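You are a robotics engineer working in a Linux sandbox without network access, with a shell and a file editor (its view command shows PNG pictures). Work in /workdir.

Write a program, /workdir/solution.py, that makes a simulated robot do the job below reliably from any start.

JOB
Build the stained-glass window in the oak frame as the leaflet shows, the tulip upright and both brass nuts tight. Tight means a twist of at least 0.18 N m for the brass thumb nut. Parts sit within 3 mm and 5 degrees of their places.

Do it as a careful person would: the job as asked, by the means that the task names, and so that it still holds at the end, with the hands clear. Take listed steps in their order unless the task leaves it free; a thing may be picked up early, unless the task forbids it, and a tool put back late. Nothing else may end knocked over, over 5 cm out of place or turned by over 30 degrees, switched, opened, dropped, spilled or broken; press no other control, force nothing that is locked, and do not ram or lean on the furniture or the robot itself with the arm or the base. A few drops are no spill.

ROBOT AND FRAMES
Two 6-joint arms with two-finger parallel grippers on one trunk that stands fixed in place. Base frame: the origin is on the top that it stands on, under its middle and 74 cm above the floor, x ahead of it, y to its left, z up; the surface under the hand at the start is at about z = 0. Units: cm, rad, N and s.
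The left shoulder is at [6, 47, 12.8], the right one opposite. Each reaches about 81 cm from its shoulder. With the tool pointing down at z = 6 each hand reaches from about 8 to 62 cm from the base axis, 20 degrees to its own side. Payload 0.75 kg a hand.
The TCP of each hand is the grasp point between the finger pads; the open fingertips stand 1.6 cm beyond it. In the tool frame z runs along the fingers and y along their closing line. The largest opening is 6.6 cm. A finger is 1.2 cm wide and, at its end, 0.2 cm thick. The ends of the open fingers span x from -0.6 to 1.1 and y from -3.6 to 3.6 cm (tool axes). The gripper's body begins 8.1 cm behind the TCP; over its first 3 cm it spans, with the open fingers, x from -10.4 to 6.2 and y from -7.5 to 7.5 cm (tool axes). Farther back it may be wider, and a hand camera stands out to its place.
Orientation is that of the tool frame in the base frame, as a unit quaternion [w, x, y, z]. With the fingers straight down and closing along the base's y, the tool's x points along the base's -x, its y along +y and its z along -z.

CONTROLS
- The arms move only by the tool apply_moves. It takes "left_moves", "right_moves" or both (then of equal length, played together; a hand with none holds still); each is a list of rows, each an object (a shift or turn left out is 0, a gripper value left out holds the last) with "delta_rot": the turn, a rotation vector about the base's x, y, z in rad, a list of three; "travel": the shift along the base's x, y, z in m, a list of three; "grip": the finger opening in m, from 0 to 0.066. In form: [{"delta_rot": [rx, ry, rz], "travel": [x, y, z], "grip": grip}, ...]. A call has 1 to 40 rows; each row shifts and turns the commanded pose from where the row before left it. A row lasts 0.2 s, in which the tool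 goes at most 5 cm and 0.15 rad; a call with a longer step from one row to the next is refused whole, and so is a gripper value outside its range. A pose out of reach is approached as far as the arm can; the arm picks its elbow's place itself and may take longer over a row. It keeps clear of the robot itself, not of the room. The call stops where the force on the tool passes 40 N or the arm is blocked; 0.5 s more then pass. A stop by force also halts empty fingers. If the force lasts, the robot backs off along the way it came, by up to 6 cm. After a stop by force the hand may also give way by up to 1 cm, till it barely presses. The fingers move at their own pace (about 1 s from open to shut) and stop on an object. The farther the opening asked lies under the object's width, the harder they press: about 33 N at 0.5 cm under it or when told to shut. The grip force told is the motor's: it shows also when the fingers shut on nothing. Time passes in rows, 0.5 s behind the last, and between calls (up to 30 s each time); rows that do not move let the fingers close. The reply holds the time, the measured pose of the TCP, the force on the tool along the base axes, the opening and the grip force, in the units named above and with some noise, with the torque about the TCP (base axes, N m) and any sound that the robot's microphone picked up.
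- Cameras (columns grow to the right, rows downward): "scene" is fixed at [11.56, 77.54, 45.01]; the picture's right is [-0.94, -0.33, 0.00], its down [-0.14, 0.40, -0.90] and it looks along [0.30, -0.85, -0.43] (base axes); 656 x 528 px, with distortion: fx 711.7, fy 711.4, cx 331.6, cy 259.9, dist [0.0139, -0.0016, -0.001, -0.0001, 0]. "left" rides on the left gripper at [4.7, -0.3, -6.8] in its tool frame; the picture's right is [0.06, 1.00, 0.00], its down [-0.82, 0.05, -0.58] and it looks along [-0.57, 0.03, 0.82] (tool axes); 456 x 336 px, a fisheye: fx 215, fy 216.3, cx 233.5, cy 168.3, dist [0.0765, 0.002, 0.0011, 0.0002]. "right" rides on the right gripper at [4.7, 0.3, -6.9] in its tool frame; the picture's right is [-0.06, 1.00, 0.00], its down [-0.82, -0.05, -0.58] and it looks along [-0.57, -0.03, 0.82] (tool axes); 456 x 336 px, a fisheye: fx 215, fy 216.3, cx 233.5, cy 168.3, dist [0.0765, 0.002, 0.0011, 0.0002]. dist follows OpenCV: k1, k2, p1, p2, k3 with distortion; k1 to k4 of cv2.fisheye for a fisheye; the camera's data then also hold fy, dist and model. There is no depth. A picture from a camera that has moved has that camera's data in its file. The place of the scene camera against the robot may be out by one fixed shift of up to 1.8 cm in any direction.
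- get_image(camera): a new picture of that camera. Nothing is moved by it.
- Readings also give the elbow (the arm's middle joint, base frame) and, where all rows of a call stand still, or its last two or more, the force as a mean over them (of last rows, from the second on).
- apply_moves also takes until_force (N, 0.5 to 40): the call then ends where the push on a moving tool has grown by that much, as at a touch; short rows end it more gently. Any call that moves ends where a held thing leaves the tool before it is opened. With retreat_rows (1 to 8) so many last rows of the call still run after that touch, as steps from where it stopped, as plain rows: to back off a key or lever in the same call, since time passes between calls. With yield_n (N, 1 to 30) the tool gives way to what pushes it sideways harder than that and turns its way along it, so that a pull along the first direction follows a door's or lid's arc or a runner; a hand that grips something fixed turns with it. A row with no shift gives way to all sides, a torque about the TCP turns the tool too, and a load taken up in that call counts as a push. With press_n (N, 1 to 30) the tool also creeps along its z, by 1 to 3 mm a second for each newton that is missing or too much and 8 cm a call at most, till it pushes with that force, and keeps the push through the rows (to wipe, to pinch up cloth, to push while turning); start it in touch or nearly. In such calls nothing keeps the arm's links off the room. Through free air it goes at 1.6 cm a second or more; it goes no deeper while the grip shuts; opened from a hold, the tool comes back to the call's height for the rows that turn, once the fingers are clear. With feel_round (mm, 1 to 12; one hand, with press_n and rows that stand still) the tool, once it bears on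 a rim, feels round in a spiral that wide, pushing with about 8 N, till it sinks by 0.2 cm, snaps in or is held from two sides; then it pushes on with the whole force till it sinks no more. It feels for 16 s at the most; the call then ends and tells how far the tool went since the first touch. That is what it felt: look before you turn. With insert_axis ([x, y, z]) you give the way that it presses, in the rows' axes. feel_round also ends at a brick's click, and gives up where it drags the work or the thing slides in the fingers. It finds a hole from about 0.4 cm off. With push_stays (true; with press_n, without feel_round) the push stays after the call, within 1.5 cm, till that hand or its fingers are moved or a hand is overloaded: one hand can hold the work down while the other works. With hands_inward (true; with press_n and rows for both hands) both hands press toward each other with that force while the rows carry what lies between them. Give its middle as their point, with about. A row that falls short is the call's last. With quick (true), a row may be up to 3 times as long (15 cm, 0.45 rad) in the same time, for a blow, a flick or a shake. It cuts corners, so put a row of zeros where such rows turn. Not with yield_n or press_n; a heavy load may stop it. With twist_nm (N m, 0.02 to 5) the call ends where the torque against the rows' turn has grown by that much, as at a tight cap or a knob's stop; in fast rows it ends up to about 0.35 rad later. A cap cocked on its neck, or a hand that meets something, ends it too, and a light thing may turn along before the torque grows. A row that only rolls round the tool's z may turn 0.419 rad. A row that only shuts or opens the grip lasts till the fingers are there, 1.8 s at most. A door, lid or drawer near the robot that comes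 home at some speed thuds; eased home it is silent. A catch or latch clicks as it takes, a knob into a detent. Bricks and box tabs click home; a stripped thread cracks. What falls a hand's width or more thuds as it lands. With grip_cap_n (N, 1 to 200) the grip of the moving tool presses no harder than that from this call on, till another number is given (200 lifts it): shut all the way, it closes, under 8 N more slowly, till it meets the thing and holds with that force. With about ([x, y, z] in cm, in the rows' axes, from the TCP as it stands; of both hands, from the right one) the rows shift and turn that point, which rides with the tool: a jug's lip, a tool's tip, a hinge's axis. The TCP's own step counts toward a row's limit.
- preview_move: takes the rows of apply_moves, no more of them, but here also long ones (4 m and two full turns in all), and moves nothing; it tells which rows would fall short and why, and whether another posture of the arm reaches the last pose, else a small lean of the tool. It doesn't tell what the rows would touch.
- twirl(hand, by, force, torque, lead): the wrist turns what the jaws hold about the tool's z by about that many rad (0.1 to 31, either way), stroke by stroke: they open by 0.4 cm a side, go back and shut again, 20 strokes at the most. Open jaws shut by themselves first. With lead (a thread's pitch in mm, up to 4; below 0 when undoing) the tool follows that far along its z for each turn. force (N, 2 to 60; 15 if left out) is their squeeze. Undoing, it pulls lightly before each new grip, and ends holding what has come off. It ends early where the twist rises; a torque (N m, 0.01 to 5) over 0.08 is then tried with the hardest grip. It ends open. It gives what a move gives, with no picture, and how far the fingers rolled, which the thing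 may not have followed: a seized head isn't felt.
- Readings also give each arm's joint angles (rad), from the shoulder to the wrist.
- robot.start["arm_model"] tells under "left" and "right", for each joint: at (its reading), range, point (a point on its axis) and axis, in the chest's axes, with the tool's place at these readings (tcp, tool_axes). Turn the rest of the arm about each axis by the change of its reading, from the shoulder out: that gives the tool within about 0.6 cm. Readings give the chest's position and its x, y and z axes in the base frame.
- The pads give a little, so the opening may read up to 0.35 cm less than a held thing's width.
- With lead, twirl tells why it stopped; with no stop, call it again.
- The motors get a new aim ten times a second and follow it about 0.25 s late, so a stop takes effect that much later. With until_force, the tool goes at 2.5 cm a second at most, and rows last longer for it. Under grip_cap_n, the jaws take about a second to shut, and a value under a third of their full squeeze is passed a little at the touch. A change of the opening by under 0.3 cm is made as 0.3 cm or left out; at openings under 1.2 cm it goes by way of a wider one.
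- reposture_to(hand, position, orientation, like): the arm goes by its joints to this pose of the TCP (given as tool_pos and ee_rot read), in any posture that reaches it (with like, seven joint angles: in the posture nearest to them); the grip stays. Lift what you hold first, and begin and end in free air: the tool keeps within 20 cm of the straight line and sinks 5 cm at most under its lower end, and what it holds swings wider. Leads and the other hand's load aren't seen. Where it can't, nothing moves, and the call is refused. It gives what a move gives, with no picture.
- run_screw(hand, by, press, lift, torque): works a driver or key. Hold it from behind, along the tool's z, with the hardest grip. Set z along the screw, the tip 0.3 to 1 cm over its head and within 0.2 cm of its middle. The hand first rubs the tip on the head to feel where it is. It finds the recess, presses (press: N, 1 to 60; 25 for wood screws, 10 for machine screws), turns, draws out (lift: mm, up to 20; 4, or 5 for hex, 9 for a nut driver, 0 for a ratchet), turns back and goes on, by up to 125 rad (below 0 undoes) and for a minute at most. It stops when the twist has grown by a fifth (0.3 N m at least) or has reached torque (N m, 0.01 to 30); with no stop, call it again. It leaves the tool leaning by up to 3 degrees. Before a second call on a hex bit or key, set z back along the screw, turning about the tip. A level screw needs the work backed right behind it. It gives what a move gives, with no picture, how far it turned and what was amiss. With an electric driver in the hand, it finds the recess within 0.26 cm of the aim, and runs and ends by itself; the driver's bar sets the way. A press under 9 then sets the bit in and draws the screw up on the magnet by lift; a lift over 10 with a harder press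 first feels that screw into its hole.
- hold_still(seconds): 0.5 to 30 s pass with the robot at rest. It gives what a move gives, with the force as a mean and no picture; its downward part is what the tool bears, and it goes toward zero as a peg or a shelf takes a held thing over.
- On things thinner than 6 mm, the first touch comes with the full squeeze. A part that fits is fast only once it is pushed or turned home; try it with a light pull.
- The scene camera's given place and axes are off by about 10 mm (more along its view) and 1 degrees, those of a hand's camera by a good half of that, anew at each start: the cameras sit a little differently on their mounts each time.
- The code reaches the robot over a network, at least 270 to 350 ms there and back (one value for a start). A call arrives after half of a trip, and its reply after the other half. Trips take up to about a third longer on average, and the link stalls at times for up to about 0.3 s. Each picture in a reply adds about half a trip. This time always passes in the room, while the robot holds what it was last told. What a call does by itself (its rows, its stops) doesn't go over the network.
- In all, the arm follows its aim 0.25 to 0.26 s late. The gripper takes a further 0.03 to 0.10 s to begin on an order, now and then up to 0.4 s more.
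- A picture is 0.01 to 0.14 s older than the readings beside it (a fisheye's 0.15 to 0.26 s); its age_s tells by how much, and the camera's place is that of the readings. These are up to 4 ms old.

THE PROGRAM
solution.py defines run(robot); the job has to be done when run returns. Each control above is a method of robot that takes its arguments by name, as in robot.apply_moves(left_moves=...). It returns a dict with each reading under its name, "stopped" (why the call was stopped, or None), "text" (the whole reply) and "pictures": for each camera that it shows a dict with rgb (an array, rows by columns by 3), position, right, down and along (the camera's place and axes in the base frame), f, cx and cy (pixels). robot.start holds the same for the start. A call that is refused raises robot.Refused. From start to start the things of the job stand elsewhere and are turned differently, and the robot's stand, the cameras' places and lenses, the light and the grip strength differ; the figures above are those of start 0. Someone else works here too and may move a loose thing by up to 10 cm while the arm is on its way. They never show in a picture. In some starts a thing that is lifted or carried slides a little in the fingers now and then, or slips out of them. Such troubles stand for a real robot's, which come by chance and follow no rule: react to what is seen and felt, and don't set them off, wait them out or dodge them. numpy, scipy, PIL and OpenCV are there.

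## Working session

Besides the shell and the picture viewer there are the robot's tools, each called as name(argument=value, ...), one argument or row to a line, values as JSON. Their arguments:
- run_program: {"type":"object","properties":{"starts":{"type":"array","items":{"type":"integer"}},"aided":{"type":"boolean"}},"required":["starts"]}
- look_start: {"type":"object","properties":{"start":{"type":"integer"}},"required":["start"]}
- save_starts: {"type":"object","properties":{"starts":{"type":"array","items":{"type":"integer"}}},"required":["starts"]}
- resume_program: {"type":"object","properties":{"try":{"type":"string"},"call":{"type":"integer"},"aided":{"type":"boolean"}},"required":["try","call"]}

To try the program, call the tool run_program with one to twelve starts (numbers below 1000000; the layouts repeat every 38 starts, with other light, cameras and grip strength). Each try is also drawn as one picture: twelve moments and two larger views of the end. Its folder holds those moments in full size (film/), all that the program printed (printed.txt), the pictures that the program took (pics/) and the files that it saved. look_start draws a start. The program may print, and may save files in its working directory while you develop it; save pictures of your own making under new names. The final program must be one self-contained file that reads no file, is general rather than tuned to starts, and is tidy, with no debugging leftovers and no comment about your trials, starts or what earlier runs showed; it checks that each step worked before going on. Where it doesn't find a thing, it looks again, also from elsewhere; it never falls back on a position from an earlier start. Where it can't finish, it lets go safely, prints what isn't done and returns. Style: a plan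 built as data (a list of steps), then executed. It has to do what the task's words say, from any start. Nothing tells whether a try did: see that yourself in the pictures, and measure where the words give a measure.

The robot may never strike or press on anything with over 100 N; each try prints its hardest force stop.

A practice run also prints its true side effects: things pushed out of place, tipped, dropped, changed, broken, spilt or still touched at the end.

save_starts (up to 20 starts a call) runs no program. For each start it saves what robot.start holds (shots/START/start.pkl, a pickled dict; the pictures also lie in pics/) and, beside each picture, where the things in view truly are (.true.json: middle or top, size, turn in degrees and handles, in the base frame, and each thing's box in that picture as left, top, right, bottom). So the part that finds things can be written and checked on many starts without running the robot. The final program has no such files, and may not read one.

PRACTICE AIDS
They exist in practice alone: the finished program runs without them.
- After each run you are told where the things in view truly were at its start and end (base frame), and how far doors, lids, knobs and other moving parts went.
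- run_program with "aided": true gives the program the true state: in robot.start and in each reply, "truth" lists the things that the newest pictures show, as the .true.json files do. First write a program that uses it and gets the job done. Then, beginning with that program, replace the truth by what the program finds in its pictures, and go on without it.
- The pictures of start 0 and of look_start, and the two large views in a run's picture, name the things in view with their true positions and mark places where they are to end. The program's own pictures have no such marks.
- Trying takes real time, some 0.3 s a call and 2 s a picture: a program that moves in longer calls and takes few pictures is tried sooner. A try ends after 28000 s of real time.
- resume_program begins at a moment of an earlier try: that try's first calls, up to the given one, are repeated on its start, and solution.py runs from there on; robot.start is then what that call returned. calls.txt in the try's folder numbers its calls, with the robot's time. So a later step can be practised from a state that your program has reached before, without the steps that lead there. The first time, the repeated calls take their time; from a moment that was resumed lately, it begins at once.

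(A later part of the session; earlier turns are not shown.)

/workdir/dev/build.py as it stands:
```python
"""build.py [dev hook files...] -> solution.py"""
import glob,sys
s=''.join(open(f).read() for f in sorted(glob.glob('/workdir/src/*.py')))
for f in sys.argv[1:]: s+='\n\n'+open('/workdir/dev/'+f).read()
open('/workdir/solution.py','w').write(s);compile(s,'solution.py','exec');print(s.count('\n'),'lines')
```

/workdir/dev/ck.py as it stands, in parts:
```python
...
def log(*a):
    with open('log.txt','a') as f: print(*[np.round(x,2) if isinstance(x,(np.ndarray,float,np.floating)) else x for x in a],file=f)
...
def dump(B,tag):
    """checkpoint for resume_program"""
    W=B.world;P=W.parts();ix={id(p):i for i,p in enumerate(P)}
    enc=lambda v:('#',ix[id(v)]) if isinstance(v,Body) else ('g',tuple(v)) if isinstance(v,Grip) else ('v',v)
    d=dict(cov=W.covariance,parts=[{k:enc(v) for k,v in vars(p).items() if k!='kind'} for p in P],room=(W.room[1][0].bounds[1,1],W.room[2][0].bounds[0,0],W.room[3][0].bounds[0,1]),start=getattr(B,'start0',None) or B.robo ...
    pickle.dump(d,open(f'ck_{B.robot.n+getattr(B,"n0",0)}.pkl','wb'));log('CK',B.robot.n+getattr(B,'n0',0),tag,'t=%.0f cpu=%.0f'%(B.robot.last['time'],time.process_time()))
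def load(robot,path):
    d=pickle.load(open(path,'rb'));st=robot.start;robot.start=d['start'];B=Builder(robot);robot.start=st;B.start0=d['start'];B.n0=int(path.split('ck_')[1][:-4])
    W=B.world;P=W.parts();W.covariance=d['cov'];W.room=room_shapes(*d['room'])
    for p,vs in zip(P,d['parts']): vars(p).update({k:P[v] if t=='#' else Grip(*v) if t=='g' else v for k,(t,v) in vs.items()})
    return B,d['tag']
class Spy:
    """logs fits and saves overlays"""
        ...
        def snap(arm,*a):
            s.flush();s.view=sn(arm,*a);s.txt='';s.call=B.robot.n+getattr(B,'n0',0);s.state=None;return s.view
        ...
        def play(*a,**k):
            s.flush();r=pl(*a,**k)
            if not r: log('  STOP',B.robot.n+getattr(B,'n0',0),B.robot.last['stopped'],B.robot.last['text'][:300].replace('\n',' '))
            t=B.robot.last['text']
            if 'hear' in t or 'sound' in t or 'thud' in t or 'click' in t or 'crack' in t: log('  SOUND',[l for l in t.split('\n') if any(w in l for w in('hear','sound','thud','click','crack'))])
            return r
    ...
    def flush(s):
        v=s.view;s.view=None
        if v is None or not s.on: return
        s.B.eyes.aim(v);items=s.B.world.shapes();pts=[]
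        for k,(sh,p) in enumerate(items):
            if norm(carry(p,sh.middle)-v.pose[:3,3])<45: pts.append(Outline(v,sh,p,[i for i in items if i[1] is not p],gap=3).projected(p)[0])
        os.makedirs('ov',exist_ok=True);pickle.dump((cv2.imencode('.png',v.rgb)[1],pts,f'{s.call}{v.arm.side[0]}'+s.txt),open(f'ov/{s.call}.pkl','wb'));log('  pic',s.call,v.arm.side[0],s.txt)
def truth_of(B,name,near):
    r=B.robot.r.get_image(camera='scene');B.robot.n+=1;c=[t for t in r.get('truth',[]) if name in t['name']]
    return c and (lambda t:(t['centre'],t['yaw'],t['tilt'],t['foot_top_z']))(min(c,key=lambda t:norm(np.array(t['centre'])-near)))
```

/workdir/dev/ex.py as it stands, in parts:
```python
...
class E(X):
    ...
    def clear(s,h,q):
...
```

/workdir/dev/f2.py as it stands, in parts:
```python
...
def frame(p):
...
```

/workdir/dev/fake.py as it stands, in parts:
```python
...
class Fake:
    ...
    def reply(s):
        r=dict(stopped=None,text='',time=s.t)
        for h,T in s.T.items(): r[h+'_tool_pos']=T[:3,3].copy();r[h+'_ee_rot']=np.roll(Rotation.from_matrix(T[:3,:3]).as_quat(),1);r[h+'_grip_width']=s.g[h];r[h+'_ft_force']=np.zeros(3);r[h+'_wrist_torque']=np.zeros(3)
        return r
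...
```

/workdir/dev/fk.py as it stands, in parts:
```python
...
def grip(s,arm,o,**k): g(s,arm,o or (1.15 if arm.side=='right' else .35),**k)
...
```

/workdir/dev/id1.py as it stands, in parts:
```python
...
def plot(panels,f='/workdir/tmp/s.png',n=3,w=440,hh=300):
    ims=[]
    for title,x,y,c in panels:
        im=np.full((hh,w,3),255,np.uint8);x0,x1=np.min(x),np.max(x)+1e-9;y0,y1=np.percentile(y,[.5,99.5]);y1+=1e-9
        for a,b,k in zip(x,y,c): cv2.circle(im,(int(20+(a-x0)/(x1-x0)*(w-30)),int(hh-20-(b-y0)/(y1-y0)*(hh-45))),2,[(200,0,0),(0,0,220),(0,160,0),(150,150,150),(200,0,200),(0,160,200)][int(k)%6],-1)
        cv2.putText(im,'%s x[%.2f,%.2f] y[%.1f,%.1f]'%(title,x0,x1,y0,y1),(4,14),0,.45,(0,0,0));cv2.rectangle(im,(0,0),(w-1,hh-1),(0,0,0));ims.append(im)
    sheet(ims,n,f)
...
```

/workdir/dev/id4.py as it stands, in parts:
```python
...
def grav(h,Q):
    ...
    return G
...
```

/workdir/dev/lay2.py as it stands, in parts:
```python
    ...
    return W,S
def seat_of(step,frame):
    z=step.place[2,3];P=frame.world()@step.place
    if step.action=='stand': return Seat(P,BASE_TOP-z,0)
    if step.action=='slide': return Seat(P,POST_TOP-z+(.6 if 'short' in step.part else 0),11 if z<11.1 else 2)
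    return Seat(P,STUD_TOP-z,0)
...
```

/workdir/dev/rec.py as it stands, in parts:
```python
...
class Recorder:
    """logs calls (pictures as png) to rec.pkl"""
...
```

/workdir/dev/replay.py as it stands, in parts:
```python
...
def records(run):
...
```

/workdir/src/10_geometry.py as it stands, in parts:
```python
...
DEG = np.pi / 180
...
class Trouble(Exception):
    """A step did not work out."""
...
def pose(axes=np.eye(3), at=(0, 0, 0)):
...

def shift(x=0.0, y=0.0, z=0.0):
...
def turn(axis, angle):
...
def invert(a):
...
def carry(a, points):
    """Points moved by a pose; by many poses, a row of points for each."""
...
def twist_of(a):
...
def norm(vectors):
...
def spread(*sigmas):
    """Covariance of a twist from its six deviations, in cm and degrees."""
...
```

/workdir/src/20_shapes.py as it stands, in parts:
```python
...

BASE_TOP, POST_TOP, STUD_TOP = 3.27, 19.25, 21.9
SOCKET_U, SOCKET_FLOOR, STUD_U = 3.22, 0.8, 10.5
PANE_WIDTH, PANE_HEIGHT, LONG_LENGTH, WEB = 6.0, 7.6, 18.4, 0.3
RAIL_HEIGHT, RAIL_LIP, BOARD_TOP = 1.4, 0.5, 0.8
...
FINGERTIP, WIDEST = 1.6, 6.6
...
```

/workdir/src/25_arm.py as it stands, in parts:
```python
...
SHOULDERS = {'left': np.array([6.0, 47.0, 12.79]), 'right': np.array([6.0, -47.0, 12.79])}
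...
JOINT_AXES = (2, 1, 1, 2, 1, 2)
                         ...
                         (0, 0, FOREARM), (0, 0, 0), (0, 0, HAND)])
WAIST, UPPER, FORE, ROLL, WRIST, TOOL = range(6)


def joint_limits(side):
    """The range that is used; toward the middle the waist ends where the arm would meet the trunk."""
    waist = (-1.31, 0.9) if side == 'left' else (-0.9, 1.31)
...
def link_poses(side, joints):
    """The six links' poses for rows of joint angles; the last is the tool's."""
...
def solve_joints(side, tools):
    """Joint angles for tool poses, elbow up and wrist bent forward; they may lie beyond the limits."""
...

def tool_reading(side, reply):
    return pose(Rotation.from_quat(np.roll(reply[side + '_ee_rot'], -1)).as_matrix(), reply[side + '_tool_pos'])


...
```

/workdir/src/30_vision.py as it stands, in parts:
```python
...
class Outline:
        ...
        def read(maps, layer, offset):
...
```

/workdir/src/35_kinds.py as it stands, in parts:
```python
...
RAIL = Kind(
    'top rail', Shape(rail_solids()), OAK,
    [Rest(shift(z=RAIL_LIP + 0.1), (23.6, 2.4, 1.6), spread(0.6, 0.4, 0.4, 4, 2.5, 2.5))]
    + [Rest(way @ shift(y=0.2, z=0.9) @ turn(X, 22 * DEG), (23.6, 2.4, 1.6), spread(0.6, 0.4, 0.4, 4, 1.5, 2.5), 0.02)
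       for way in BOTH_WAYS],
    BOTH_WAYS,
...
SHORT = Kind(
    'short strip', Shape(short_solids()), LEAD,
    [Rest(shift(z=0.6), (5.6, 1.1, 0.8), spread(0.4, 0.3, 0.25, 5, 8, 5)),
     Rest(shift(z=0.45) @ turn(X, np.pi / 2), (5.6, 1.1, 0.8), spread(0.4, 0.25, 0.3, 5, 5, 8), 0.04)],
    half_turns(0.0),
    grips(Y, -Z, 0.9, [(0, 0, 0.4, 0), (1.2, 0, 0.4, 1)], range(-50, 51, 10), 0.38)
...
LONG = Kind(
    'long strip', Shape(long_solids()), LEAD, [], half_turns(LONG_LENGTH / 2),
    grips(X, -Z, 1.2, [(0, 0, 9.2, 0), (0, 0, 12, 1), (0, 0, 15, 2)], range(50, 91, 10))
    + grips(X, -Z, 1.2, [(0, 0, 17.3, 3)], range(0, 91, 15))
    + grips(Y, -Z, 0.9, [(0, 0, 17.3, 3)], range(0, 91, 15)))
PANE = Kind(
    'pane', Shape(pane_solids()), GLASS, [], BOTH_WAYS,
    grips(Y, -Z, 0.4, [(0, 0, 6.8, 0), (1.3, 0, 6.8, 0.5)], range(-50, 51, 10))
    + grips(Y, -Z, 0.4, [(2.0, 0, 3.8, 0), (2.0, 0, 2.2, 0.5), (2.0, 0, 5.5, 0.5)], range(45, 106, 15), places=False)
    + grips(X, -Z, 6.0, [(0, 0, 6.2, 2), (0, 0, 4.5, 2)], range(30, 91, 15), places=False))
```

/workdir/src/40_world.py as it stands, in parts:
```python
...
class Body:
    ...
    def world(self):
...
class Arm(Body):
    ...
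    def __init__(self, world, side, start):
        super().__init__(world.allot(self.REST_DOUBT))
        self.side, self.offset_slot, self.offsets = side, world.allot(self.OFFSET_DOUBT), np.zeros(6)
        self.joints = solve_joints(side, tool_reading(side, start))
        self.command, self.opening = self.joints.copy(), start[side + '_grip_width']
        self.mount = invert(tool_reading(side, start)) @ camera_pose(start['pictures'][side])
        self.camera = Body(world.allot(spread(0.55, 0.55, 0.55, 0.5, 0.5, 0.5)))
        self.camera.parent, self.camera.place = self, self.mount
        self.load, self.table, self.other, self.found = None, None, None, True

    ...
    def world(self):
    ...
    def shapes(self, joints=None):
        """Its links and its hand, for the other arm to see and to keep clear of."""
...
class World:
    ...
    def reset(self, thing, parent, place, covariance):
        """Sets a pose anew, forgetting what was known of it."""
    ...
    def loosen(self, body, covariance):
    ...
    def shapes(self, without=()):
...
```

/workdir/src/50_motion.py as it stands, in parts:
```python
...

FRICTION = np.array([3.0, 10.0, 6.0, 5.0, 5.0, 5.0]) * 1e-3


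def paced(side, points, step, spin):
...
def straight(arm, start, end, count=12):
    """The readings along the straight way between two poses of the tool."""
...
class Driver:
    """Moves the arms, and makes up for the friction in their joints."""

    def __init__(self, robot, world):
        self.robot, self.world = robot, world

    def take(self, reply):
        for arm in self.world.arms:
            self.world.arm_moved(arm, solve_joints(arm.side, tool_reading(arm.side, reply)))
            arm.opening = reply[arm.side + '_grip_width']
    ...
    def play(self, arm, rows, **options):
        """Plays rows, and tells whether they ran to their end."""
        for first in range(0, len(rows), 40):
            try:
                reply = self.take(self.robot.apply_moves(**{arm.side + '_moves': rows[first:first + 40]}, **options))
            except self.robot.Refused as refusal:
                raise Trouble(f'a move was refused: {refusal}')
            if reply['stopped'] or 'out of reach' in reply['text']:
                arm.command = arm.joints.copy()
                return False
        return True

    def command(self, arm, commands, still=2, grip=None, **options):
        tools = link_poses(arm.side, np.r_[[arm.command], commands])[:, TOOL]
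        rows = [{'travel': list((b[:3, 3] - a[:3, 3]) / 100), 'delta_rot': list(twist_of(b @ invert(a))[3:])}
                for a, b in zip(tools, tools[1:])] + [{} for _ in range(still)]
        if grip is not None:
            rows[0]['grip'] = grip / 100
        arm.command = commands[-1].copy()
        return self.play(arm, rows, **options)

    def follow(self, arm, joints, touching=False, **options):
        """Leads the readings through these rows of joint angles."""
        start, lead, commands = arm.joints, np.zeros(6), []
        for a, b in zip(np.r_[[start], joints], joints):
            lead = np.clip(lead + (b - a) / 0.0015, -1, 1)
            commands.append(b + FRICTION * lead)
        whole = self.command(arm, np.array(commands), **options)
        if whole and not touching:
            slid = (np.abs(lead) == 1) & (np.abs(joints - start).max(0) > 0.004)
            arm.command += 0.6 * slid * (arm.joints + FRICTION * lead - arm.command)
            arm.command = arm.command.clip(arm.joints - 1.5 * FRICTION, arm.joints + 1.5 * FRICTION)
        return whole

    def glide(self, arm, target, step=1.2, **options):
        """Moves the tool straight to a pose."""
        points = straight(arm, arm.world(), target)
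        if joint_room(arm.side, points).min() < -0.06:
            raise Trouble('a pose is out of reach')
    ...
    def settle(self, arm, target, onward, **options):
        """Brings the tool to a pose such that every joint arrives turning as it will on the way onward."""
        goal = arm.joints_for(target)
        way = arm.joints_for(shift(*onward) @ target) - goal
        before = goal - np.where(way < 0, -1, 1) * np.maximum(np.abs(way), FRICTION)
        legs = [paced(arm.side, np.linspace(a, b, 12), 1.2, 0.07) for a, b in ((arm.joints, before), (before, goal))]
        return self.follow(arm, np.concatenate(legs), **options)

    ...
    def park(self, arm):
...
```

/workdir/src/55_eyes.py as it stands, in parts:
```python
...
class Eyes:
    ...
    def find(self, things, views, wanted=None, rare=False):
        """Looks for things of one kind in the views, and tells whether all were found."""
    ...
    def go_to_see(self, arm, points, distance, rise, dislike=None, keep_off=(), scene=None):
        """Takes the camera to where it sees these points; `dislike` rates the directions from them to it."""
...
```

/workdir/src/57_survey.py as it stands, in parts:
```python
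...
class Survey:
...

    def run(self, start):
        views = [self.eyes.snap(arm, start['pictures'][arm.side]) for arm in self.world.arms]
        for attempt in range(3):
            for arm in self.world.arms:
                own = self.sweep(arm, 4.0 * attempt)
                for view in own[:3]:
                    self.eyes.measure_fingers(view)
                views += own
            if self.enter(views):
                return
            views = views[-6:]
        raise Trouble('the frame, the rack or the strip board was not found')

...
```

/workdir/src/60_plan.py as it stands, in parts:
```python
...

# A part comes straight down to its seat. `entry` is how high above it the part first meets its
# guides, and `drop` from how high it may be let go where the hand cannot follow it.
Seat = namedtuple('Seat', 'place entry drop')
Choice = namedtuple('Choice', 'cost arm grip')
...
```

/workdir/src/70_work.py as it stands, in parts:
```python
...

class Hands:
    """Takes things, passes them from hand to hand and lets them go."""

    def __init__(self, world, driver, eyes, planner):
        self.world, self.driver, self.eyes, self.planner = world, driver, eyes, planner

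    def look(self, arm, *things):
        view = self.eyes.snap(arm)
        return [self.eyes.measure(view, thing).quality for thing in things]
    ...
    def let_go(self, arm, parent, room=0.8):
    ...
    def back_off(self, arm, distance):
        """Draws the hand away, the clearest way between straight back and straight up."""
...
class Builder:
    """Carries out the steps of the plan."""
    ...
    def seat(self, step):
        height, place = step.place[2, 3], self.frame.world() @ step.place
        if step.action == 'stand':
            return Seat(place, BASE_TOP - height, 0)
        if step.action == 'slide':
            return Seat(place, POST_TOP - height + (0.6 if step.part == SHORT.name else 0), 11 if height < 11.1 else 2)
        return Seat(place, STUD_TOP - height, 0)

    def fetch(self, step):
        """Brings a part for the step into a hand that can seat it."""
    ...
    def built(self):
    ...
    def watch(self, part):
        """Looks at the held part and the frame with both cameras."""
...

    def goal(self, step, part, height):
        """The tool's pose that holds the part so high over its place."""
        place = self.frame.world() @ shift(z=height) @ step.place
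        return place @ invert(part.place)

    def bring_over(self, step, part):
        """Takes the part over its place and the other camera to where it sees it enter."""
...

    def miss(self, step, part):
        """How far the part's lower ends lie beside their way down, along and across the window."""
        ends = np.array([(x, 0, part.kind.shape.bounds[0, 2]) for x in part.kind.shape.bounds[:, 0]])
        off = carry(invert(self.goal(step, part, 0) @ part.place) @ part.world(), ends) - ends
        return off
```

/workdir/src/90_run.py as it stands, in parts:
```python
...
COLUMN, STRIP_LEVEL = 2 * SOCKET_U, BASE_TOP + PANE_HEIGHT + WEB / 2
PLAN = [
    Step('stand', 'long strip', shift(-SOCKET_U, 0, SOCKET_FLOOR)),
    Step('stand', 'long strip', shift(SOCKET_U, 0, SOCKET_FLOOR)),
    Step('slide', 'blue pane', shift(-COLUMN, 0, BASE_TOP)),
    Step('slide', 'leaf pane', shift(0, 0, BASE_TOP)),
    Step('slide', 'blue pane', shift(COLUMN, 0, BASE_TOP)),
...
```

```bash
cd /workdir/dev && cat > id5.py <<'EOF'
from id4 import *
def series2(run,dr):
    R=records(run);out=[]
    for h in SHOULDERS:
        C=tool_reading(h,R[0][2]);seq=[];s=np.zeros(6);c0=solve_joints(h,C);f=np.array([2.2,10,5,2.7,2.1,2.2])*1e-3
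        for n,(name,k,r) in enumerate(R):
            if name!='apply_moves' or h+'_moves' not in k: continue
            if r['stopped'] or 'out of reach' in r['text']: break
            Cs=[]
            for row in k[h+'_moves']: C=pose(turn(np.round(row.get('delta_rot',[0,0,0.]),dr),1.)[:3,:3]@C[:3,:3],C[:3,3]+100*np.round(row.get('travel',[0,0,0.]),4));Cs.append(C)
            for c in solve_joints(h,np.array(Cs)): s=np.clip(s+(c-c0)/f,-1,1);c0=c
            q=solve_joints(h,tool_reading(h,r));seq.append(np.r_[(c0-q)*1e3,grav(h,q)[0],s,q,n,len(Cs)])
        out.append(np.array(seq))
    return out
if __name__=='__main__':
  S=series2(sys.argv[1],4);P=[]
  for D in S:
    for j in range(6): P.append((f'e{j} vs n',D[:,24],D[:,j],np.where(D[:,12+j]>.5,1,np.where(D[:,12+j]<-.5,0,3))))
  for j in range(6):
    D=np.concatenate(S);P.append((f'e{j} vs G',D[:,6+j] if j in(1,2,3,4) else D[:,18+j],D[:,j],np.where(D[:,12+j]>.5,1,np.where(D[:,12+j]<-.5,0,3))))
  plot(P,hh=170)
EOF
python3 id5.py 011_start2
```

```text
(no output)
```

View /workdir/tmp/s.png

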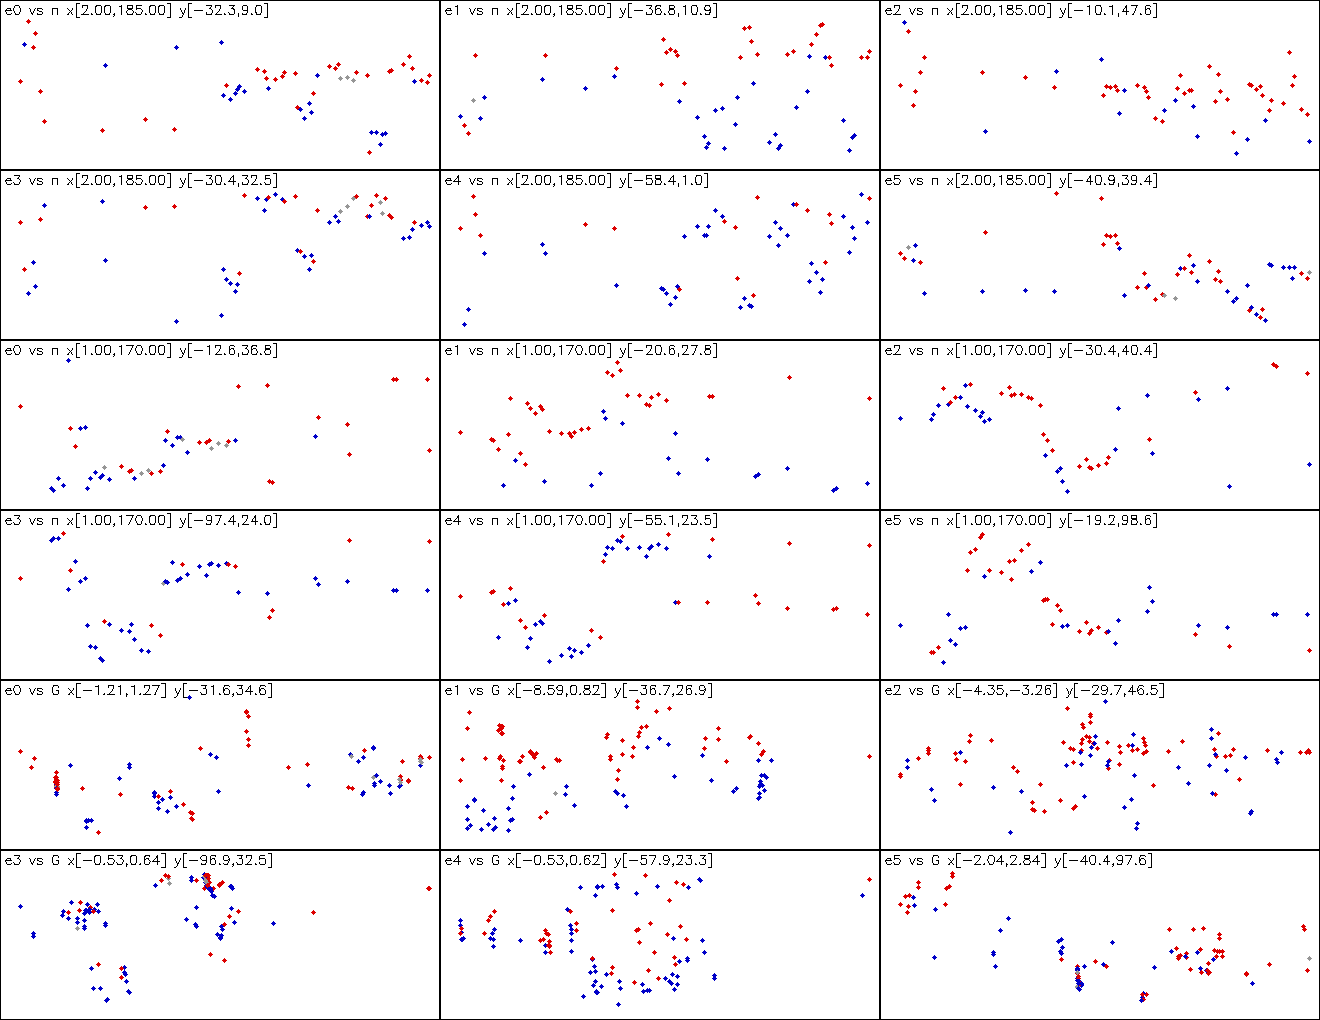

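```bash
cd /workdir
python3 - <<'EOF'
import re
p='/workdir/src/50_motion.py';s=open(p).read()
s=s.replace('''FRICTION = np.array([3.0, 10.0, 6.0, 5.0, 5.0, 5.0]) * 1e-3

''','')
s=s.replace('''        rows = [{'travel': list((b[:3, 3] - a[:3, 3]) / 100), 'delta_rot': list(twist_of(b @ invert(a))[3:])}
                for a, b in zip(tools, tools[1:])] + [{} for _ in range(still)]
''','''        steps = np.diff(np.round(tools[:, :3, 3] - tools[0, :3, 3], 2), axis=0) / 100
        rows = [{'travel': list(step), 'delta_rot': list(twist_of(b @ invert(a))[3:])}
                for step, a, b in zip(steps, tools, tools[1:])] + [{} for _ in range(still)]
''')
s=s.replace('''        start, lead, commands = arm.joints, np.zeros(6), []
        for a, b in zip(np.r_[[start], joints], joints):
            lead = np.clip(lead + (b - a) / 0.0015, -1, 1)
            commands.append(b + FRICTION * lead)
        whole = self.command(arm, np.array(commands), **options)
        if whole and not touching:
            slid = (np.abs(lead) == 1) & (np.abs(joints - start).max(0) > 0.004)
            arm.command += 0.6 * slid * (arm.joints + FRICTION * lead - arm.command)
            arm.command = arm.command.clip(arm.joints - 1.5 * FRICTION, arm.joints + 1.5 * FRICTION)
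        return whole
''','''        start, lead, commands = arm.joints, np.zeros(6), []
        for a, b, sag, friction in zip(np.r_[[start], joints], joints, *slackness(arm.side, joints)):
            lead = np.clip(lead + (b - a) / 0.0015, -1, 1)
            commands.append(b + sag + friction * lead)
        whole = self.command(arm, np.array(commands), **options)
        if whole and not touching:
            self.anchor(arm, lead * (np.abs(lead) == 1) * (np.abs(joints - start).max(0) > 0.004))
        return whole

    def anchor(self, arm, turned):
        """Corrects what is thought to be commanded by where the joints came to rest, given how they last turned."""
        (sag,), (friction,) = slackness(arm.side, arm.joints)
        arm.command += 0.7 * np.abs(turned) * (arm.joints + sag + friction * turned - arm.command)
        arm.command = arm.command.clip(arm.joints + sag - 1.3 * friction, arm.joints + sag + 1.3 * friction)
''')
s=s.replace("np.maximum(np.abs(way), FRICTION)","np.maximum(np.abs(way), 0.005)")
s=s.replace('"""Moves the arms, and makes up for the friction in their joints."""','"""Moves the arms, and makes up for their sag and for the friction in their joints."""')
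open(p,'w').write(s)
p='/workdir/src/25_arm.py';s=open(p).read()
s=s.replace('''def tool_reading(''','''def slackness(side, joints):
    """For rows of joint angles: how far each joint sags behind its command, and how far friction holds it back."""
    links, torque = link_poses(side, joints), np.zeros(np.atleast_2d(joints).shape)
    for link, centre, weight in LINK_WEIGHTS:
        at = carry(links[:, link], np.array([centre], float))[:, 0]
        for joint in range(link + 1):
            torque[:, joint] += weight * np.cross(links[:, joint, :3, JOINT_AXES[joint]], at - links[:, joint, :3, 3])[:, 2] / 100
    return SAG * torque, FRICTION + LOAD_FRICTION * np.abs(torque)


def tool_reading(''')
s=s.replace('''WAIST, UPPER, FORE, ROLL, WRIST, TOOL = range(6)
''','''WAIST, UPPER, FORE, ROLL, WRIST, TOOL = range(6)
LINK_WEIGHTS = ((UPPER, (1, 0, 17), 8.8), (FORE, (0, 0, 15), 7.8), (TOOL, (-1, 0, -12), 8.8))
SAG = np.array([0.0, 2.4, 2.0, 19.0, 7.0, 0.0]) * 1e-3
FRICTION, LOAD_FRICTION = np.array([2.2, 4.0, 5.2, 2.7, 2.1, 2.2]) * 1e-3, np.array([0, 1.2, 0, 0, 0, 0]) * 1e-3
''')
open(p,'w').write(s)
p='/workdir/src/40_world.py';s=open(p).read()
s=s.replace("self.command, self.opening = self.joints.copy(), start[side + '_grip_width']","self.command, self.opening = self.joints + slackness(side, self.joints)[0][0], start[side + '_grip_width']")
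open(p,'w').write(s)
EOF
grep -v "pic " runs/011_start3/log.txt | cut -c1-110 | sed -n 1,60p | grep -E "CK|hover|plunge|held|STOP"; grep CK runs/011_start2/log.txt runs/011_start8/log.txt | cut -c1-70 | head -40
```

```text
CK 27 0 t=88 cpu=20
held long strip right 1.16 [-0.05 -0.14 -0.08  0.01  0.01  0.02]
CK 38 (0, 'held') t=130 cpu=21
CK 44 (0, 'over') t=150 cpu=21
hover 44 -0.34 [-0.06 -0.05] z [1.91 1.87] F [ 3.86  4.23 -0.95]
 plunge 48 -0.0 [0.04 0.04] z [-0.43 -0.43] F [0.43 0.08 1.41]
CK 58 1 t=167 cpu=23
held long strip right 1.17 [ 0.01 -0.03 -0.   -0.01 -0.   -0.01]
CK 69 (1, 'held') t=196 cpu=24
CK 75 (1, 'over') t=212 cpu=25
hover 75 -0.24 [-0.17 -0.16] z [1.61 1.57] F [-4.95 -5.52 -1.3 ]
 plunge 81 -0.06 [-0.06 -0.07] z [0.09 0.09] F [ 3.95  2.16 11.51]
 plunge 89 -0.13 [0.14 0.13] z [0.1  0.09] F [-0.75 -3.47  9.45]
 plunge 97 -0.0 [0.02 0.01] z [0.1 0.1] F [2.55 1.8  8.23]
 plunge 104 -0.01 [0.01 0.  ] z [0.14 0.14] F [3.02 1.59 9.56]
 plunge 112 0.01 [-0.02 -0.02] z [0.13 0.13] F [2.69 2.27 7.51]
runs/011_start2/log.txt:CK 27 0 t=93 cpu=18
runs/011_start2/log.txt:CK 37 (0, 'held') t=130 cpu=19
runs/011_start2/log.txt:CK 42 (0, 'over') t=142 cpu=19
runs/011_start2/log.txt:CK 58 1 t=164 cpu=21
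runs/011_start2/log.txt:CK 70 (1, 'held') t=196 cpu=22
runs/011_start2/log.txt:CK 75 (1, 'over') t=212 cpu=23
runs/011_start2/log.txt:CK 91 2 t=234 cpu=26
runs/011_start2/log.txt:CK 103 (2, 'held') t=268 cpu=27
runs/011_start2/log.txt:CK 109 (2, 'over') t=288 cpu=28
runs/011_start2/log.txt:CK 125 3 t=312 cpu=30
runs/011_start2/log.txt:CK 137 (3, 'held') t=343 cpu=31
runs/011_start2/log.txt:CK 142 (3, 'over') t=358 cpu=32
runs/011_start2/log.txt:CK 158 4 t=384 cpu=34
runs/011_start2/log.txt:CK 170 (4, 'held') t=416 cpu=35
runs/011_start2/log.txt:CK 176 (4, 'over') t=436 cpu=36
runs/011_start2/log.txt:CK 192 5 t=460 cpu=38
runs/011_start8/log.txt:CK 26 0 t=82 cpu=19
runs/011_start8/log.txt:CK 36 (0, 'held') t=122 cpu=20
runs/011_start8/log.txt:CK 42 (0, 'over') t=149 cpu=21
runs/011_start8/log.txt:CK 56 1 t=166 cpu=23
runs/011_start8/log.txt:CK 68 (1, 'held') t=202 cpu=24
runs/011_start8/log.txt:CK 74 (1, 'over') t=225 cpu=25
runs/011_start8/log.txt:CK 121 2 t=301 cpu=32
runs/011_start8/log.txt:CK 133 (2, 'held') t=337 cpu=34
runs/011_start8/log.txt:CK 137 (2, 'over') t=351 cpu=34
runs/011_start8/log.txt:CK 150 3 t=370 cpu=35
runs/011_start8/log.txt:CK 161 (3, 'held') t=398 cpu=37
runs/011_start8/log.txt:CK 165 (3, 'over') t=412 cpu=37
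runs/011_start8/log.txt:CK 184 4 t=448 cpu=39
runs/011_start8/log.txt:CK 195 (4, 'held') t=477 cpu=40
runs/011_start8/log.txt:CK 199 (4, 'over') t=491 cpu=41
runs/011_start8/log.txt:CK 212 5 t=515 cpu=42
```

```bash
cd /workdir && sed -i 's/^BASE_TOP, POST_TOP, STUD_TOP = 3.27, 19.25, 21.9/BASE_TOP, POST_TOP, STUD_TOP = 3.36, 19.28, 21.9/' src/20_shapes.py && cat >> dev/ck.py <<'EOF'
def extra(r):
    return ' | '.join(l for l in r['text'].split('\n') if not l.startswith(('time','left_','right_','chest')) and 'allow a turn' not in l)
def force(B,arm): return np.array(B.robot.last.get(arm.side+'_mean force',B.robot.last[arm.side+'_ft_force']))
def resume(robot):
    B,tag=load(robot,'/workdir/runs/'+open('/workdir/dev/resume.txt').read().strip());S=Spy(B);S.on=True;return B,S,tag
EOF
cat > dev/h_2.py <<'EOF'
def run(robot):
    robot=Recorder(robot);B,S,(k,_)=resume(robot);D=B.driver;step=PLAN[k];arm=[a for a in B.world.arms if a.load][0];part=arm.load;seat=B.seat(step);B.watching=True
    def st(tag): m=B.miss(step,part);log(tag,robot.n,'t',robot.last['time'],m[:,0].mean(),m[:,1],'z',m[:,2]-seat.entry,'F',force(B,arm))
    for off in [(0,0),(.15,0),(0,.15),(-.2,.2),(.3,-.1),(-.1,-.3)]:
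        log('OFF',off)
        D.glide(arm,B.goal(step,part,seat.entry+1.2));B.watch(part);st('up')
        for j in range(2): D.settle(arm,shift(*off)@B.goal(step,part,seat.entry+.4),-Z);st(' settle')
        D.play(arm,[{}]*10,press_n=5,feel_round=4,insert_axis=[0,0,-1]);st(' felt');log(extra(robot.last))
        arm.command=arm.joints+slackness(arm.side,arm.joints)[0][0]
        B.watch(part);st(' seen');log(truth_of(B,'oak',np.zeros(3)),twist_of(arm.grip.tool@part.place))
    S.flush()
EOF
echo 011_start3/ck_75.pkl > dev/resume.txt; python3 dev/build.py rec.py ck.py h_2.py
```

```text
1861 lines
```

resume_program(
  try="011_start3",
  call=75,
  aided=true,
)

```text
start 3: the program ran to its end; ended at 370 s after 54 calls; force stops 0; side effects: wh ll long1 is still touched; picture: runs/013_start3/film.png
truly, at the start (base frame, cm): oak frame middle [24.4, -4.7, 11.0], turned -98.0 degrees; long lead strip middle [45.3, -26.1, 10.0], turned -90.0 degrees; long lead strip middle [45.3, -32.0, 10.0], turned -90.0 degrees; short lead strip middle [9.2, -12.7, 0.6], turned 178.0 degrees; short lead strip middle [39.8, -35.3, 1.4], turned -90.0 degrees; short lead strip middle [13.0, -18.8, 0.6], turned -130.0 degrees; blue pane middle [41.8, 15.1, 4.6], turned -91.0 degrees; leaf pane middle [33.4, 23.9, 4.6], turned -91.0 degrees; blue pane middle [24.9, 24.0, 4.6], turned -91.0 degrees; amber pane middle [33.3, 15.3, 4.6], turned -91.0 degrees; tulip pane middle [24.8, 15.4, 4.6], turned -91.0 degrees; amber pane middle [41.9, 23.7, 4.6], turned -91.0 degrees; top rail middle [35.3, -44.2, 1.0], turned -6.0 degrees; brass thumb nut middle [23.3, -37.2, 2.3], turned 160.0 degrees; brass thumb nut middle [50.1, -18.1, 1.5], turned -178.0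 degrees; pane rack middle [33.3, 19.6, 1.0], turned -91.0 degrees
truly, at the end (base frame, cm): oak frame middle [24.4, -4.7, 11.0], turned -98.0 degrees; long lead strip middle [24.0, -7.8, 10.0], turned 80.0 degrees; long lead strip middle [25.1, -1.1, 11.9], turned 82.0 degrees; short lead strip middle [9.2, -12.7, 0.6], turned 178.0 degrees; short lead strip middle [39.7, -35.4, 1.4], turned -90.0 degrees; short lead strip middle [13.0, -18.8, 0.6], turned -130.0 degrees; blue pane middle [41.8, 15.1, 4.6], turned -91.0 degrees; leaf pane middle [33.4, 23.9, 4.6], turned -91.0 degrees; blue pane middle [24.9, 24.0, 4.6], turned -91.0 degrees; amber pane middle [33.3, 15.3, 4.6], turned -91.0 degrees; tulip pane middle [24.8, 15.4, 4.6], turned -91.0 degrees; amber pane middle [41.9, 23.7, 4.6], turned -91.0 degrees; top rail middle [35.3, -44.2, 1.0], turned -6.0 degrees; brass thumb nut middle [23.2, -37.2, 2.3], turned 160.0 degrees; brass thumb nut middle [50.1, -18.1, 1.5], turned -178.0 degrees; pane rack middle [33.3, 19.6, 1.0], turned -91.0 degrees
```

```bash
cd /workdir && grep -v "pic " runs/013_start3/log.txt | cut -c1-330
```

```text
OFF (0, 0)
up 3 t 215.1 0.02 [0.08 0.08] z [1.54 1.54] F [10.18 11.65 -1.14]
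 settle 4 t 219.2 0.06 [-0.04 -0.04] z [0.52 0.52] F [0.93 0.63 1.44]
 settle 5 t 222.0 -0.07 [-0.14 -0.14] z [0.39 0.39] F [1.89 1.74 0.94]
  STOP 81 stopped in row 10 (right hand): it sank and bears again, or is held from two sides; the commanded pose is now the measured one time: 235.4 left_tool_pos: [20.0, 12.84, 16.04] left_ee_rot: [0.179, 0.352, 0.873, -0.285] left_ft_force: [0.0, 0.3, -0.9] left_mean force: [-0.26, 0.69, 0.97] left_wrist_torque: [-0.15, -0.12,
 felt 6 t 235.4 0.19 [0.16 0.16] z [-2.7 -2.7] F [-0.3  -0.75  5.26]
the right tool went since the first touch: [-0.18, 0.35, -2.67] | stopped in row 10 (right hand): it sank and bears again, or is held from two sides; the commanded pose is now the measured one
 seen 8 t 235.4 0.06 [0.07 0.07] z [-2.58 -2.59] F [-0.3  -0.75  5.26]
([24.4, -4.7, 11.0], -98.0, 0, [0.0, 21.9]) [-0.04 -0.08  0.09 -0.01  0.01 -0.02]
OFF (0.15, 0)
up 12 t 239.7 -0.17 [-0.06 -0.05] z [0.76 0.75] F [ 1.54  2.41 -4.74]
 settle 13 t 244.0 -0.01 [-0.23 -0.24] z [0.41 0.41] F [0.73 0.2  1.  ]
 settle 14 t 246.8 0.09 [-0.16 -0.15] z [0.3 0.3] F [-0.1  -0.49  1.03]
  STOP 90 stopped in row 10 (right hand): it sank and bears again, or is held from two sides; the commanded pose is now the measured one time: 261.8 left_tool_pos: [20.02, 12.85, 16.07] left_ee_rot: [0.178, 0.352, 0.874, -0.284] left_ft_force: [0.3, -0.4, -0.2] left_mean force: [-0.34, -0.07, -0.17] left_wrist_torque: [0.02, 0.0
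 felt 15 t 261.8 0.16 [0.58 0.57] z [-1.33 -1.33] F [0.4  0.23 5.91]
the right tool went since the first touch: [-0.73, 0.2, -1.35] | stopped in row 10 (right hand): it sank and bears again, or is held from two sides; the commanded pose is now the measured one
 seen 17 t 261.8 0.06 [0.25 0.24] z [-1.26 -1.27] F [0.4  0.23 5.91]
([24.4, -4.7, 11.0], -98.0, 0, [0.0, 21.9]) [-0.   -0.36  0.17 -0.04  0.   -0.02]
OFF (0, 0.15)
up 21 t 265.9 -0.15 [-0.43 -0.43] z [0.78 0.77] F [-7.11 -8.52 -2.21]
 settle 22 t 270.1 0.05 [0.15 0.16] z [0.31 0.31] F [0.87 0.43 0.81]
 settle 23 t 272.9 0.16 [0.13 0.13] z [0.32 0.32] F [-5.45 -5.93 -1.06]
 felt 24 t 287.1 0.3 [0.98 0.98] z [-0.22 -0.22] F [-0.31 -0.79  6.15]
the right tool went since the first touch: [-0.86, 0.22, -0.2]
 seen 26 t 287.1 0.22 [0.73 0.74] z [-0.22 -0.23] F [-0.31 -0.79  6.15]
([24.4, -4.7, 11.0], -98.0, 0, [0.0, 21.9]) [-0.02 -0.72  0.21 -0.08  0.   -0.02]
OFF (-0.2, 0.2)
up 30 t 291.1 -0.06 [-0.11 -0.11] z [-0.23 -0.25] F [-6.86 -7.75 -0.72]
 settle 31 t 295.2 0.09 [0.21 0.22] z [-0.08 -0.08] F [0.42 0.3  1.18]
 settle 32 t 298.0 0.18 [0.3  0.31] z [0.36 0.35] F [0.9  0.42 1.3 ]
 felt 33 t 315.8 0.11 [-0.06 -0.07] z [-0.52 -0.51] F [ 0.29 -0.21  6.27]
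the right tool went since the first touch: [0.45, -0.15, -0.31]
 seen 35 t 315.8 0.07 [-0.11 -0.12] z [-0.54 -0.54] F [ 0.29 -0.21  6.27]
([24.4, -4.7, 11.0], -98.0, 0, [0.0, 21.9]) [-0.04 -0.7   0.2  -0.08  0.   -0.02]
OFF (0.3, -0.1)
up 39 t 319.6 -0.51 [0.07 0.07] z [0.43 0.4 ] F [ 1.16  1.82 -4.53]
 settle 40 t 324.0 -0.15 [-0.29 -0.29] z [0.3  0.29] F [0.93 0.25 1.58]
 settle 41 t 326.9 0.05 [-0.22 -0.22] z [0.24 0.24] F [-1.37 -1.59  0.59]
 felt 42 t 344.7 0.29 [-0.59 -0.59] z [-0.88 -0.85] F [1.31 0.4  6.22]
the right tool went since the first touch: [0.51, 0.03, -0.33]
 seen 44 t 344.7 0.27 [-0.72 -0.71] z [-0.9  -0.87] F [1.31 0.4  6.22]
([24.4, -4.7, 11.0], -98.0, 0, [0.0, 21.9]) [ 0.05 -0.63  0.19 -0.07 -0.01 -0.02]
OFF (-0.1, -0.3)
up 48 t 348.9 -0.78 [-0.18 -0.18] z [0.12 0.07] F [ 3.24  4.11 -4.29]
 settle 49 t 353.3 -0.53 [0. 0.] z [0.28 0.26] F [-0.79 -1.27  0.64]
 settle 50 t 356.1 -0.35 [0.07 0.07] z [0.27 0.26] F [1.42 1.12 1.14]
 felt 51 t 368.3 0.5 [0.69 0.68] z [-1.39 -1.38] F [ 0.41 -1.04  5.64]
the right tool went since the first touch: [-0.36, 0.88, -0.57]
 seen 53 t 368.3 0.35 [0.56 0.55] z [-1.44 -1.44] F [ 0.41 -1.04  5.64]
([24.4, -4.7, 11.0], -98.0, 0, [0.0, 21.9]) [-0.03 -0.59  0.19 -0.07  0.   -0.02]
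```

```bash
cd /workdir
python3 - <<'EOF'
p='/workdir/src/50_motion.py';s=open(p).read()
s=s.replace('''            if reply['stopped'] or 'out of reach' in reply['text']:
                arm.command = arm.joints.copy()
                return False
''','''            if reply['stopped'] or 'out of reach' in reply['text']:
                arm.command = arm.joints + slackness(arm.side, arm.joints)[0][0] * ('the measured one' not in reply['text'])
                return False
''')
open(p,'w').write(s)
p='/workdir/src/70_work.py';s=open(p).read()
i=s.index('    def miss(self')
s=s[:i]+'''    def miss(self, step, part):
        """Where the part's two lower ends are against their places, in the frame's axes."""
        ends = np.array([(x, 0, 0) for x in part.kind.shape.bounds[:, 0]])
        return carry(invert(self.frame.world() @ step.place) @ part.world(), ends) - ends

    def height(self, step, part):
        return self.miss(step, part)[:, 2].mean()

    def guides(self, step, height):
        """How far the grooves on a column's two sides lie off their places, where the part is so high."""
        offsets = np.zeros((2, 2))
        for strip in self.built() if step.action == 'slide' else ():
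            side = strip.place[0, 3] - step.place[0, 3]
            if strip.kind is LONG and abs(side) < COLUMN:
                point = carry(strip.place, Z * (step.place[2, 3] + height - SOCKET_FLOOR))
                offsets[int(side > 0)] = point[:2] - (np.sign(point[0]) * SOCKET_U, 0)
        return offsets

    def pass_mouth(self, step, part, mouth, depth, looks=True):
        """Pecks with the part at the opening so high over its seat, in ever wider rings, until it goes in."""
        arm = part.parent
        for attempt in range(PECKS):
            if attempt % 4 == 3 or looks and attempt == 0:
                self.driver.settle(arm, self.goal(step, part, mouth + 0.6), -Z)
                self.watch(part)
            aim = self.guides(step, mouth).mean(0)
            aim += 0.035 * np.sqrt(max(attempt - 1, 0)) * np.array([np.cos(2.4 * attempt), np.sin(2.4 * attempt)])
            for _ in range(4 * (looks or attempt > 0)):
                self.driver.settle(arm, self.goal(step, part, mouth + 0.35, aim), -Z)
                if np.abs(self.miss(step, part)[:, :2] - aim).max() < 0.06:
                    break
            self.driver.follow(arm, straight(arm, arm.world(), self.goal(step, part, mouth - depth - 0.25, aim), 5)[1:],
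                               touching=True)
            if self.height(step, part) < mouth - depth:
                return self.miss(step, part)[:, :2].mean(0)
        raise Trouble(f'the {part.name} does not go in')

    def lower(self, step, part, height, aim):
        """Lowers the part in its guides, a little at a time."""
        arm, top = part.parent, self.height(step, part)
        for level in np.linspace(top, height, int(abs(top - height) / 2.5) + 2)[1:]:
            self.driver.glide(arm, self.goal(step, part, level, aim), 0.8)
            if self.height(step, part) > level + 0.45:
                raise Trouble(f'the {part.name} jams')

    def insert(self, step, part, seat, release):
        aim = self.pass_mouth(step, part, seat.entry, 0.55 if part.kind is SHORT else 0.25)
        if seat.catch and release < seat.catch:
            self.lower(step, part, seat.catch + 0.35, aim)
            self.pass_mouth(step, part, seat.catch, 0.25, looks=False)
        else:
            self.lower(step, part, release + 0.1, aim)
'''
s=s.replace('''    def goal(self, step, part, height):
        """The tool's pose that holds the part so high over its place."""
        place = self.frame.world() @ shift(z=height) @ step.place
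''','''    def goal(self, step, part, height, aside=(0, 0)):
        """The tool's pose that holds the part so high over its place."""
        place = self.frame.world() @ shift(*aside, height) @ step.place
''')
s=s.replace('''            return Seat(place, BASE_TOP - height, 0)
        if step.action == 'slide':
            return Seat(place, POST_TOP - height + (0.6 if step.part == SHORT.name else 0), 11 if height < 11.1 else 2)
        return Seat(place, STUD_TOP - height, 0)
''','''            return Seat(place, BASE_TOP - height, 0, 0)
        if step.part == SHORT.name:
            return Seat(place, POST_TOP + 0.6 - height, GROOVE, 7)
        if step.action == 'slide':
            return Seat(place, POST_TOP - height, *((0, 11) if height == BASE_TOP else (GROOVE, 2)))
        return Seat(place, STUD_TOP - height, RAIL_LIP * (step.action == 'cap'), 0)
''')
s=s.replace('class Hands:','PECKS = 24\n\n\nclass Hands:')
open(p,'w').write(s)
p='/workdir/src/60_plan.py';s=open(p).read()
s=s.replace('''`entry` is how high above it the part first meets its
# guides, and `drop` from how high it may be let go where the hand cannot follow it.
Seat = namedtuple('Seat', 'place entry drop')''','''`entry` is how high above it the part first meets its guides,
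# `catch` how high the parts under it, and `drop` from how high it may slide where the hand cannot follow.
Seat = namedtuple('Seat', 'place entry catch drop')''')
open(p,'w').write(s)
p='/workdir/src/20_shapes.py';s=open(p).read()
s=s.replace("PANE_WIDTH, PANE_HEIGHT, LONG_LENGTH, WEB = 6.0, 7.6, 18.4, 0.3","PANE_WIDTH, PANE_HEIGHT, LONG_LENGTH, WEB, GROOVE = 6.0, 7.6, 18.4, 0.3, 0.45")
open(p,'w').write(s)
p='/workdir/src/57_survey.py';s=open(p).read()
s=s.replace('''    def run(self, start):''','''    def inspect(self, thing):
        """Looks closely at a loose thing, tries every way in which it may lie, and tells whether it is there."""
        middle, views, seen_from = thing.middle(), [], []
        for arm in sorted(self.world.arms, key=lambda arm: norm(middle - SHOULDERS[arm.side])):
            self.driver.park(arm.other)
            self.driver.grip(arm, WIDEST)
            for _ in range(2 - len(views)):
                back = self.eyes.go_to_see(arm, carry(thing.world(), thing.kind.shape.corners[::5]), (16, 30), (35, 85),
                                           lambda backs: sum(30 * np.maximum(backs @ old - 0.6, 0) for old in seen_from),
                                           scene=self.world.shapes([thing]))
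                if back is not None:
                    seen_from.append(back)
                    views.append(self.eyes.snap(arm))
            if len(views) == 2:
                break
        return bool(views) and self.eyes.find([thing], views, lambda spots: norm(spots[..., :2] - middle[:2]) < 2.5, True)

    def run(self, start):''')
open(p,'w').write(s)
EOF
cat > dev/h_3.py <<'EOF'
def run(robot):
    robot=Recorder(robot)
    if robot.start.get('time',9)==0: B=Builder(robot);S=Spy(B);B.survey.run(robot.start);dump(B,0);S.on=True;k0=0
    else: B,S,k0=resume(robot)
    D=B.driver;f=D.follow;cur={}
    def follow(arm,j,touching=False,**k):
        r=f(arm,j,touching,**k)
        if cur: m=B.miss(*cur['sp']);log('   ','touch' if touching else 'move ',robot.n,m[:,0].mean(),m[:,1],'z',m[:,2],'F',force(B,arm))
        return r
    D.follow=follow
    try:
      for k,step in list(enumerate(PLAN))[k0:12]:
        if step.part in(SHORT.name,RAIL.name) and k in(5,11):
            for t in B.world.things:
                if t.name==step.part and t.found: p=t.middle();log('inspect',B.survey.inspect(t),p,t.middle(),t.world()[2,:3],truth_of(B,step.part.split()[0],t.middle()))
        part=B.fetch(step);arm=part.parent;log('held',step.part,arm.side,arm.opening,twist_of(arm.grip.tool@part.place));dump(B,(k,'held'))
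        seat,release=B.bring_over(step,part);log('over',release,B.watching,'entry',seat.entry,'lean',np.arccos(-arm.world()[2,2])/DEG);dump(B,(k,'over'))
        cur['sp']=step,part;B.insert(step,part,seat,release);cur.clear()
        B.hands.let_go(arm,B.frame);B.hands.back_off(arm,5);part.built=True
        B.world.loosen(B.frame,spread(.05,.05,0,0,0,.2))
        B.world.reset(part,B.frame,step.place,spread(.04,.04,.05,1,1,1.5) if k<2 else spread(.08,.08,.3,.5 if part.kind is PANE else 6,1,1))
        for a in (arm,arm.other): B.hands.look(a,B.frame,*B.built())
        log('placed',twist_of(invert(step.place)@part.place)*[1,1,1,57.3,57.3,57.3],truth_of(B,step.part.split()[0],part.middle()));dump(B,(k+1))
    except Trouble as e: log('TROUBLE',e);print(e)
    S.flush()
EOF
python3 - <<'EOF'
p='/workdir/dev/lay2.py';s=open(p).read()
i=s.index('def seat_of');j=s.index("if __name__")
s=s[:i]+"def seat_of(step,frame): return Builder.seat(namedtuple('B','frame')(frame),step)\n"+s[j:]
open(p,'w').write(s)
EOF
python3 dev/build.py rec.py ck.py h_3.py; cd dev; python3 lay2.py 0 1 2 9 10 17 22 24 27 29 30
```

```text
1944 lines
0 5s Lr 5/0/50 | Lr 2/0/50 | Bl 9/8/10 | Ll 8/4/29 | Bl 11/9/40 | Sl 7/0/0 | Sr 5/2/19 | Sr 7/0/0 | Al 1/0/10 | Tl 2/1/29 | Al 3/1/40 | Tr 1/0/19 | Br 4/0/40 | Br 3/0/29
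1 4s Lr 6/0/29 | Lr 3/0/50 | Bl 8/6/10 | Ll 8/4/29 | Bl 11/10/40 | Sr> 11/0/0 | Sl 8/1/10 | Sr 4/1/10 | Al 1/0/10 | Tl 2/1/29 | Al 3/2/40 | Tr 0/0/19 | Br 3/0/40 | Br 3/0/20
2 2s Lr 1/0/50 | Lr 1/0/50 | Bl 11/10/40 | Ll 6/3/19 | Bl 8/6/10 | Sl 9/5/29 | Sl 5/2/19 | Sr> 14/4/0 | Al 3/2/40 | Tl 1/0/19 | Al 1/0/10 | Tr 4/0/40 | Br 3/0/10 | Br 4/0/40
9 3s Lr 1/0/50 | Lr 1/0/50 | Bl> 20/10/40 | Lr 12/10/29 | Br 6/3/19 | Sr 4/1/10 | Sr 4/1/10 | Sr 4/1/10 | Ar 5/1/50 | Tl> 13/2/40 | Ar 2/0/19 | Tr 0/0/0 | Br 3/0/30 | Br 3/0/19
10 4s Lr 6/0/0 | Lr 6/0/0 | Bl 9/7/20 | Ll 11/10/40 | Bl> 17/7/20 | Sr 4/1/10 | Sr 6/1/10 | Sr 4/1/10 | Al 2/0/20 | Tl 3/2/40 | Al 4/2/50 | Tr 1/0/0 | Bl 3/0/10 | Br 3/0/0
17 4s Lr 6/0/15 | Lr 2/0/50 | Bl 9/7/20 | Ll 10/6/30 | Bl> 15/10/30 | Sr 6/2/20 | Sr 4/1/10 | Sr 5/1/10 | Al 2/0/20 | Tl 2/0/30 | Al 4/2/50 | Tr 0/0/10 | Br 3/0/30 | Br 3/0/10
22 2s Lr 1/0/50 | Lr 1/0/50 | Bl 11/10/40 | Ll 9/4/29 | Bl 12/6/19 | Sr 7/4/29 | Sr 5/2/19 | Sr 6/0/0 | Al 3/2/40 | Tl 3/1/29 | Al 5/0/19 | Tr 1/0/19 | Br 6/0/40 | Br 3/0/19
24 3s Lr 3/0/70 | Lr 2/0/70 | B NONE | Ll 6/3/20 | Bl 7/5/0 | Sr> 14/3/29 | Sr> 12/1/10 | Sr> 11/0/0 | Al 2/2/30 | Tl 1/0/20 | Al 1/0/0 | Tr> 8/0/30 | Br 3/0/20 | Br 4/0/30
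27 3s Lr 1/0/50 | Lr 1/0/50 | Bl> 18/10/40 | Ll> 17/9/30 | Bl> 21/9/20 | Sl 10/4/30 | Sr 10/5/20 | Sr 5/0/0 | Al> 11/2/40 | Tl> 9/2/30 | Al> 10/0/20 | Tr 1/0/20 | Br 4/0/40 | Br 4/0/30
29 4s Lr 1/0/50 | Lr 1/0/70 | Bl 8/6/10 | Ll 7/3/19 | Bl 11/10/40 | Sr 5/1/10 | Sr 5/2/0 | Sr 6/2/19 | Al 1/0/10 | Tl 2/1/29 | Al 3/2/40 | Tr 2/0/10 | Br 3/0/19 | Br 4/0/50
30 5s Lr 6/0/14 | Lr 6/0/29 | Bl 12/10/29 | Ll 6/3/19 | Bl 8/6/10 | Sr 4/1/10 | Sr 4/1/10 | Sr> 11/0/0 | Al 3/2/40 | Tl 1/0/19 | Al 1/0/10 | Tr 1/0/19 | Bl 4/0/30 | Br 4/0/40
```

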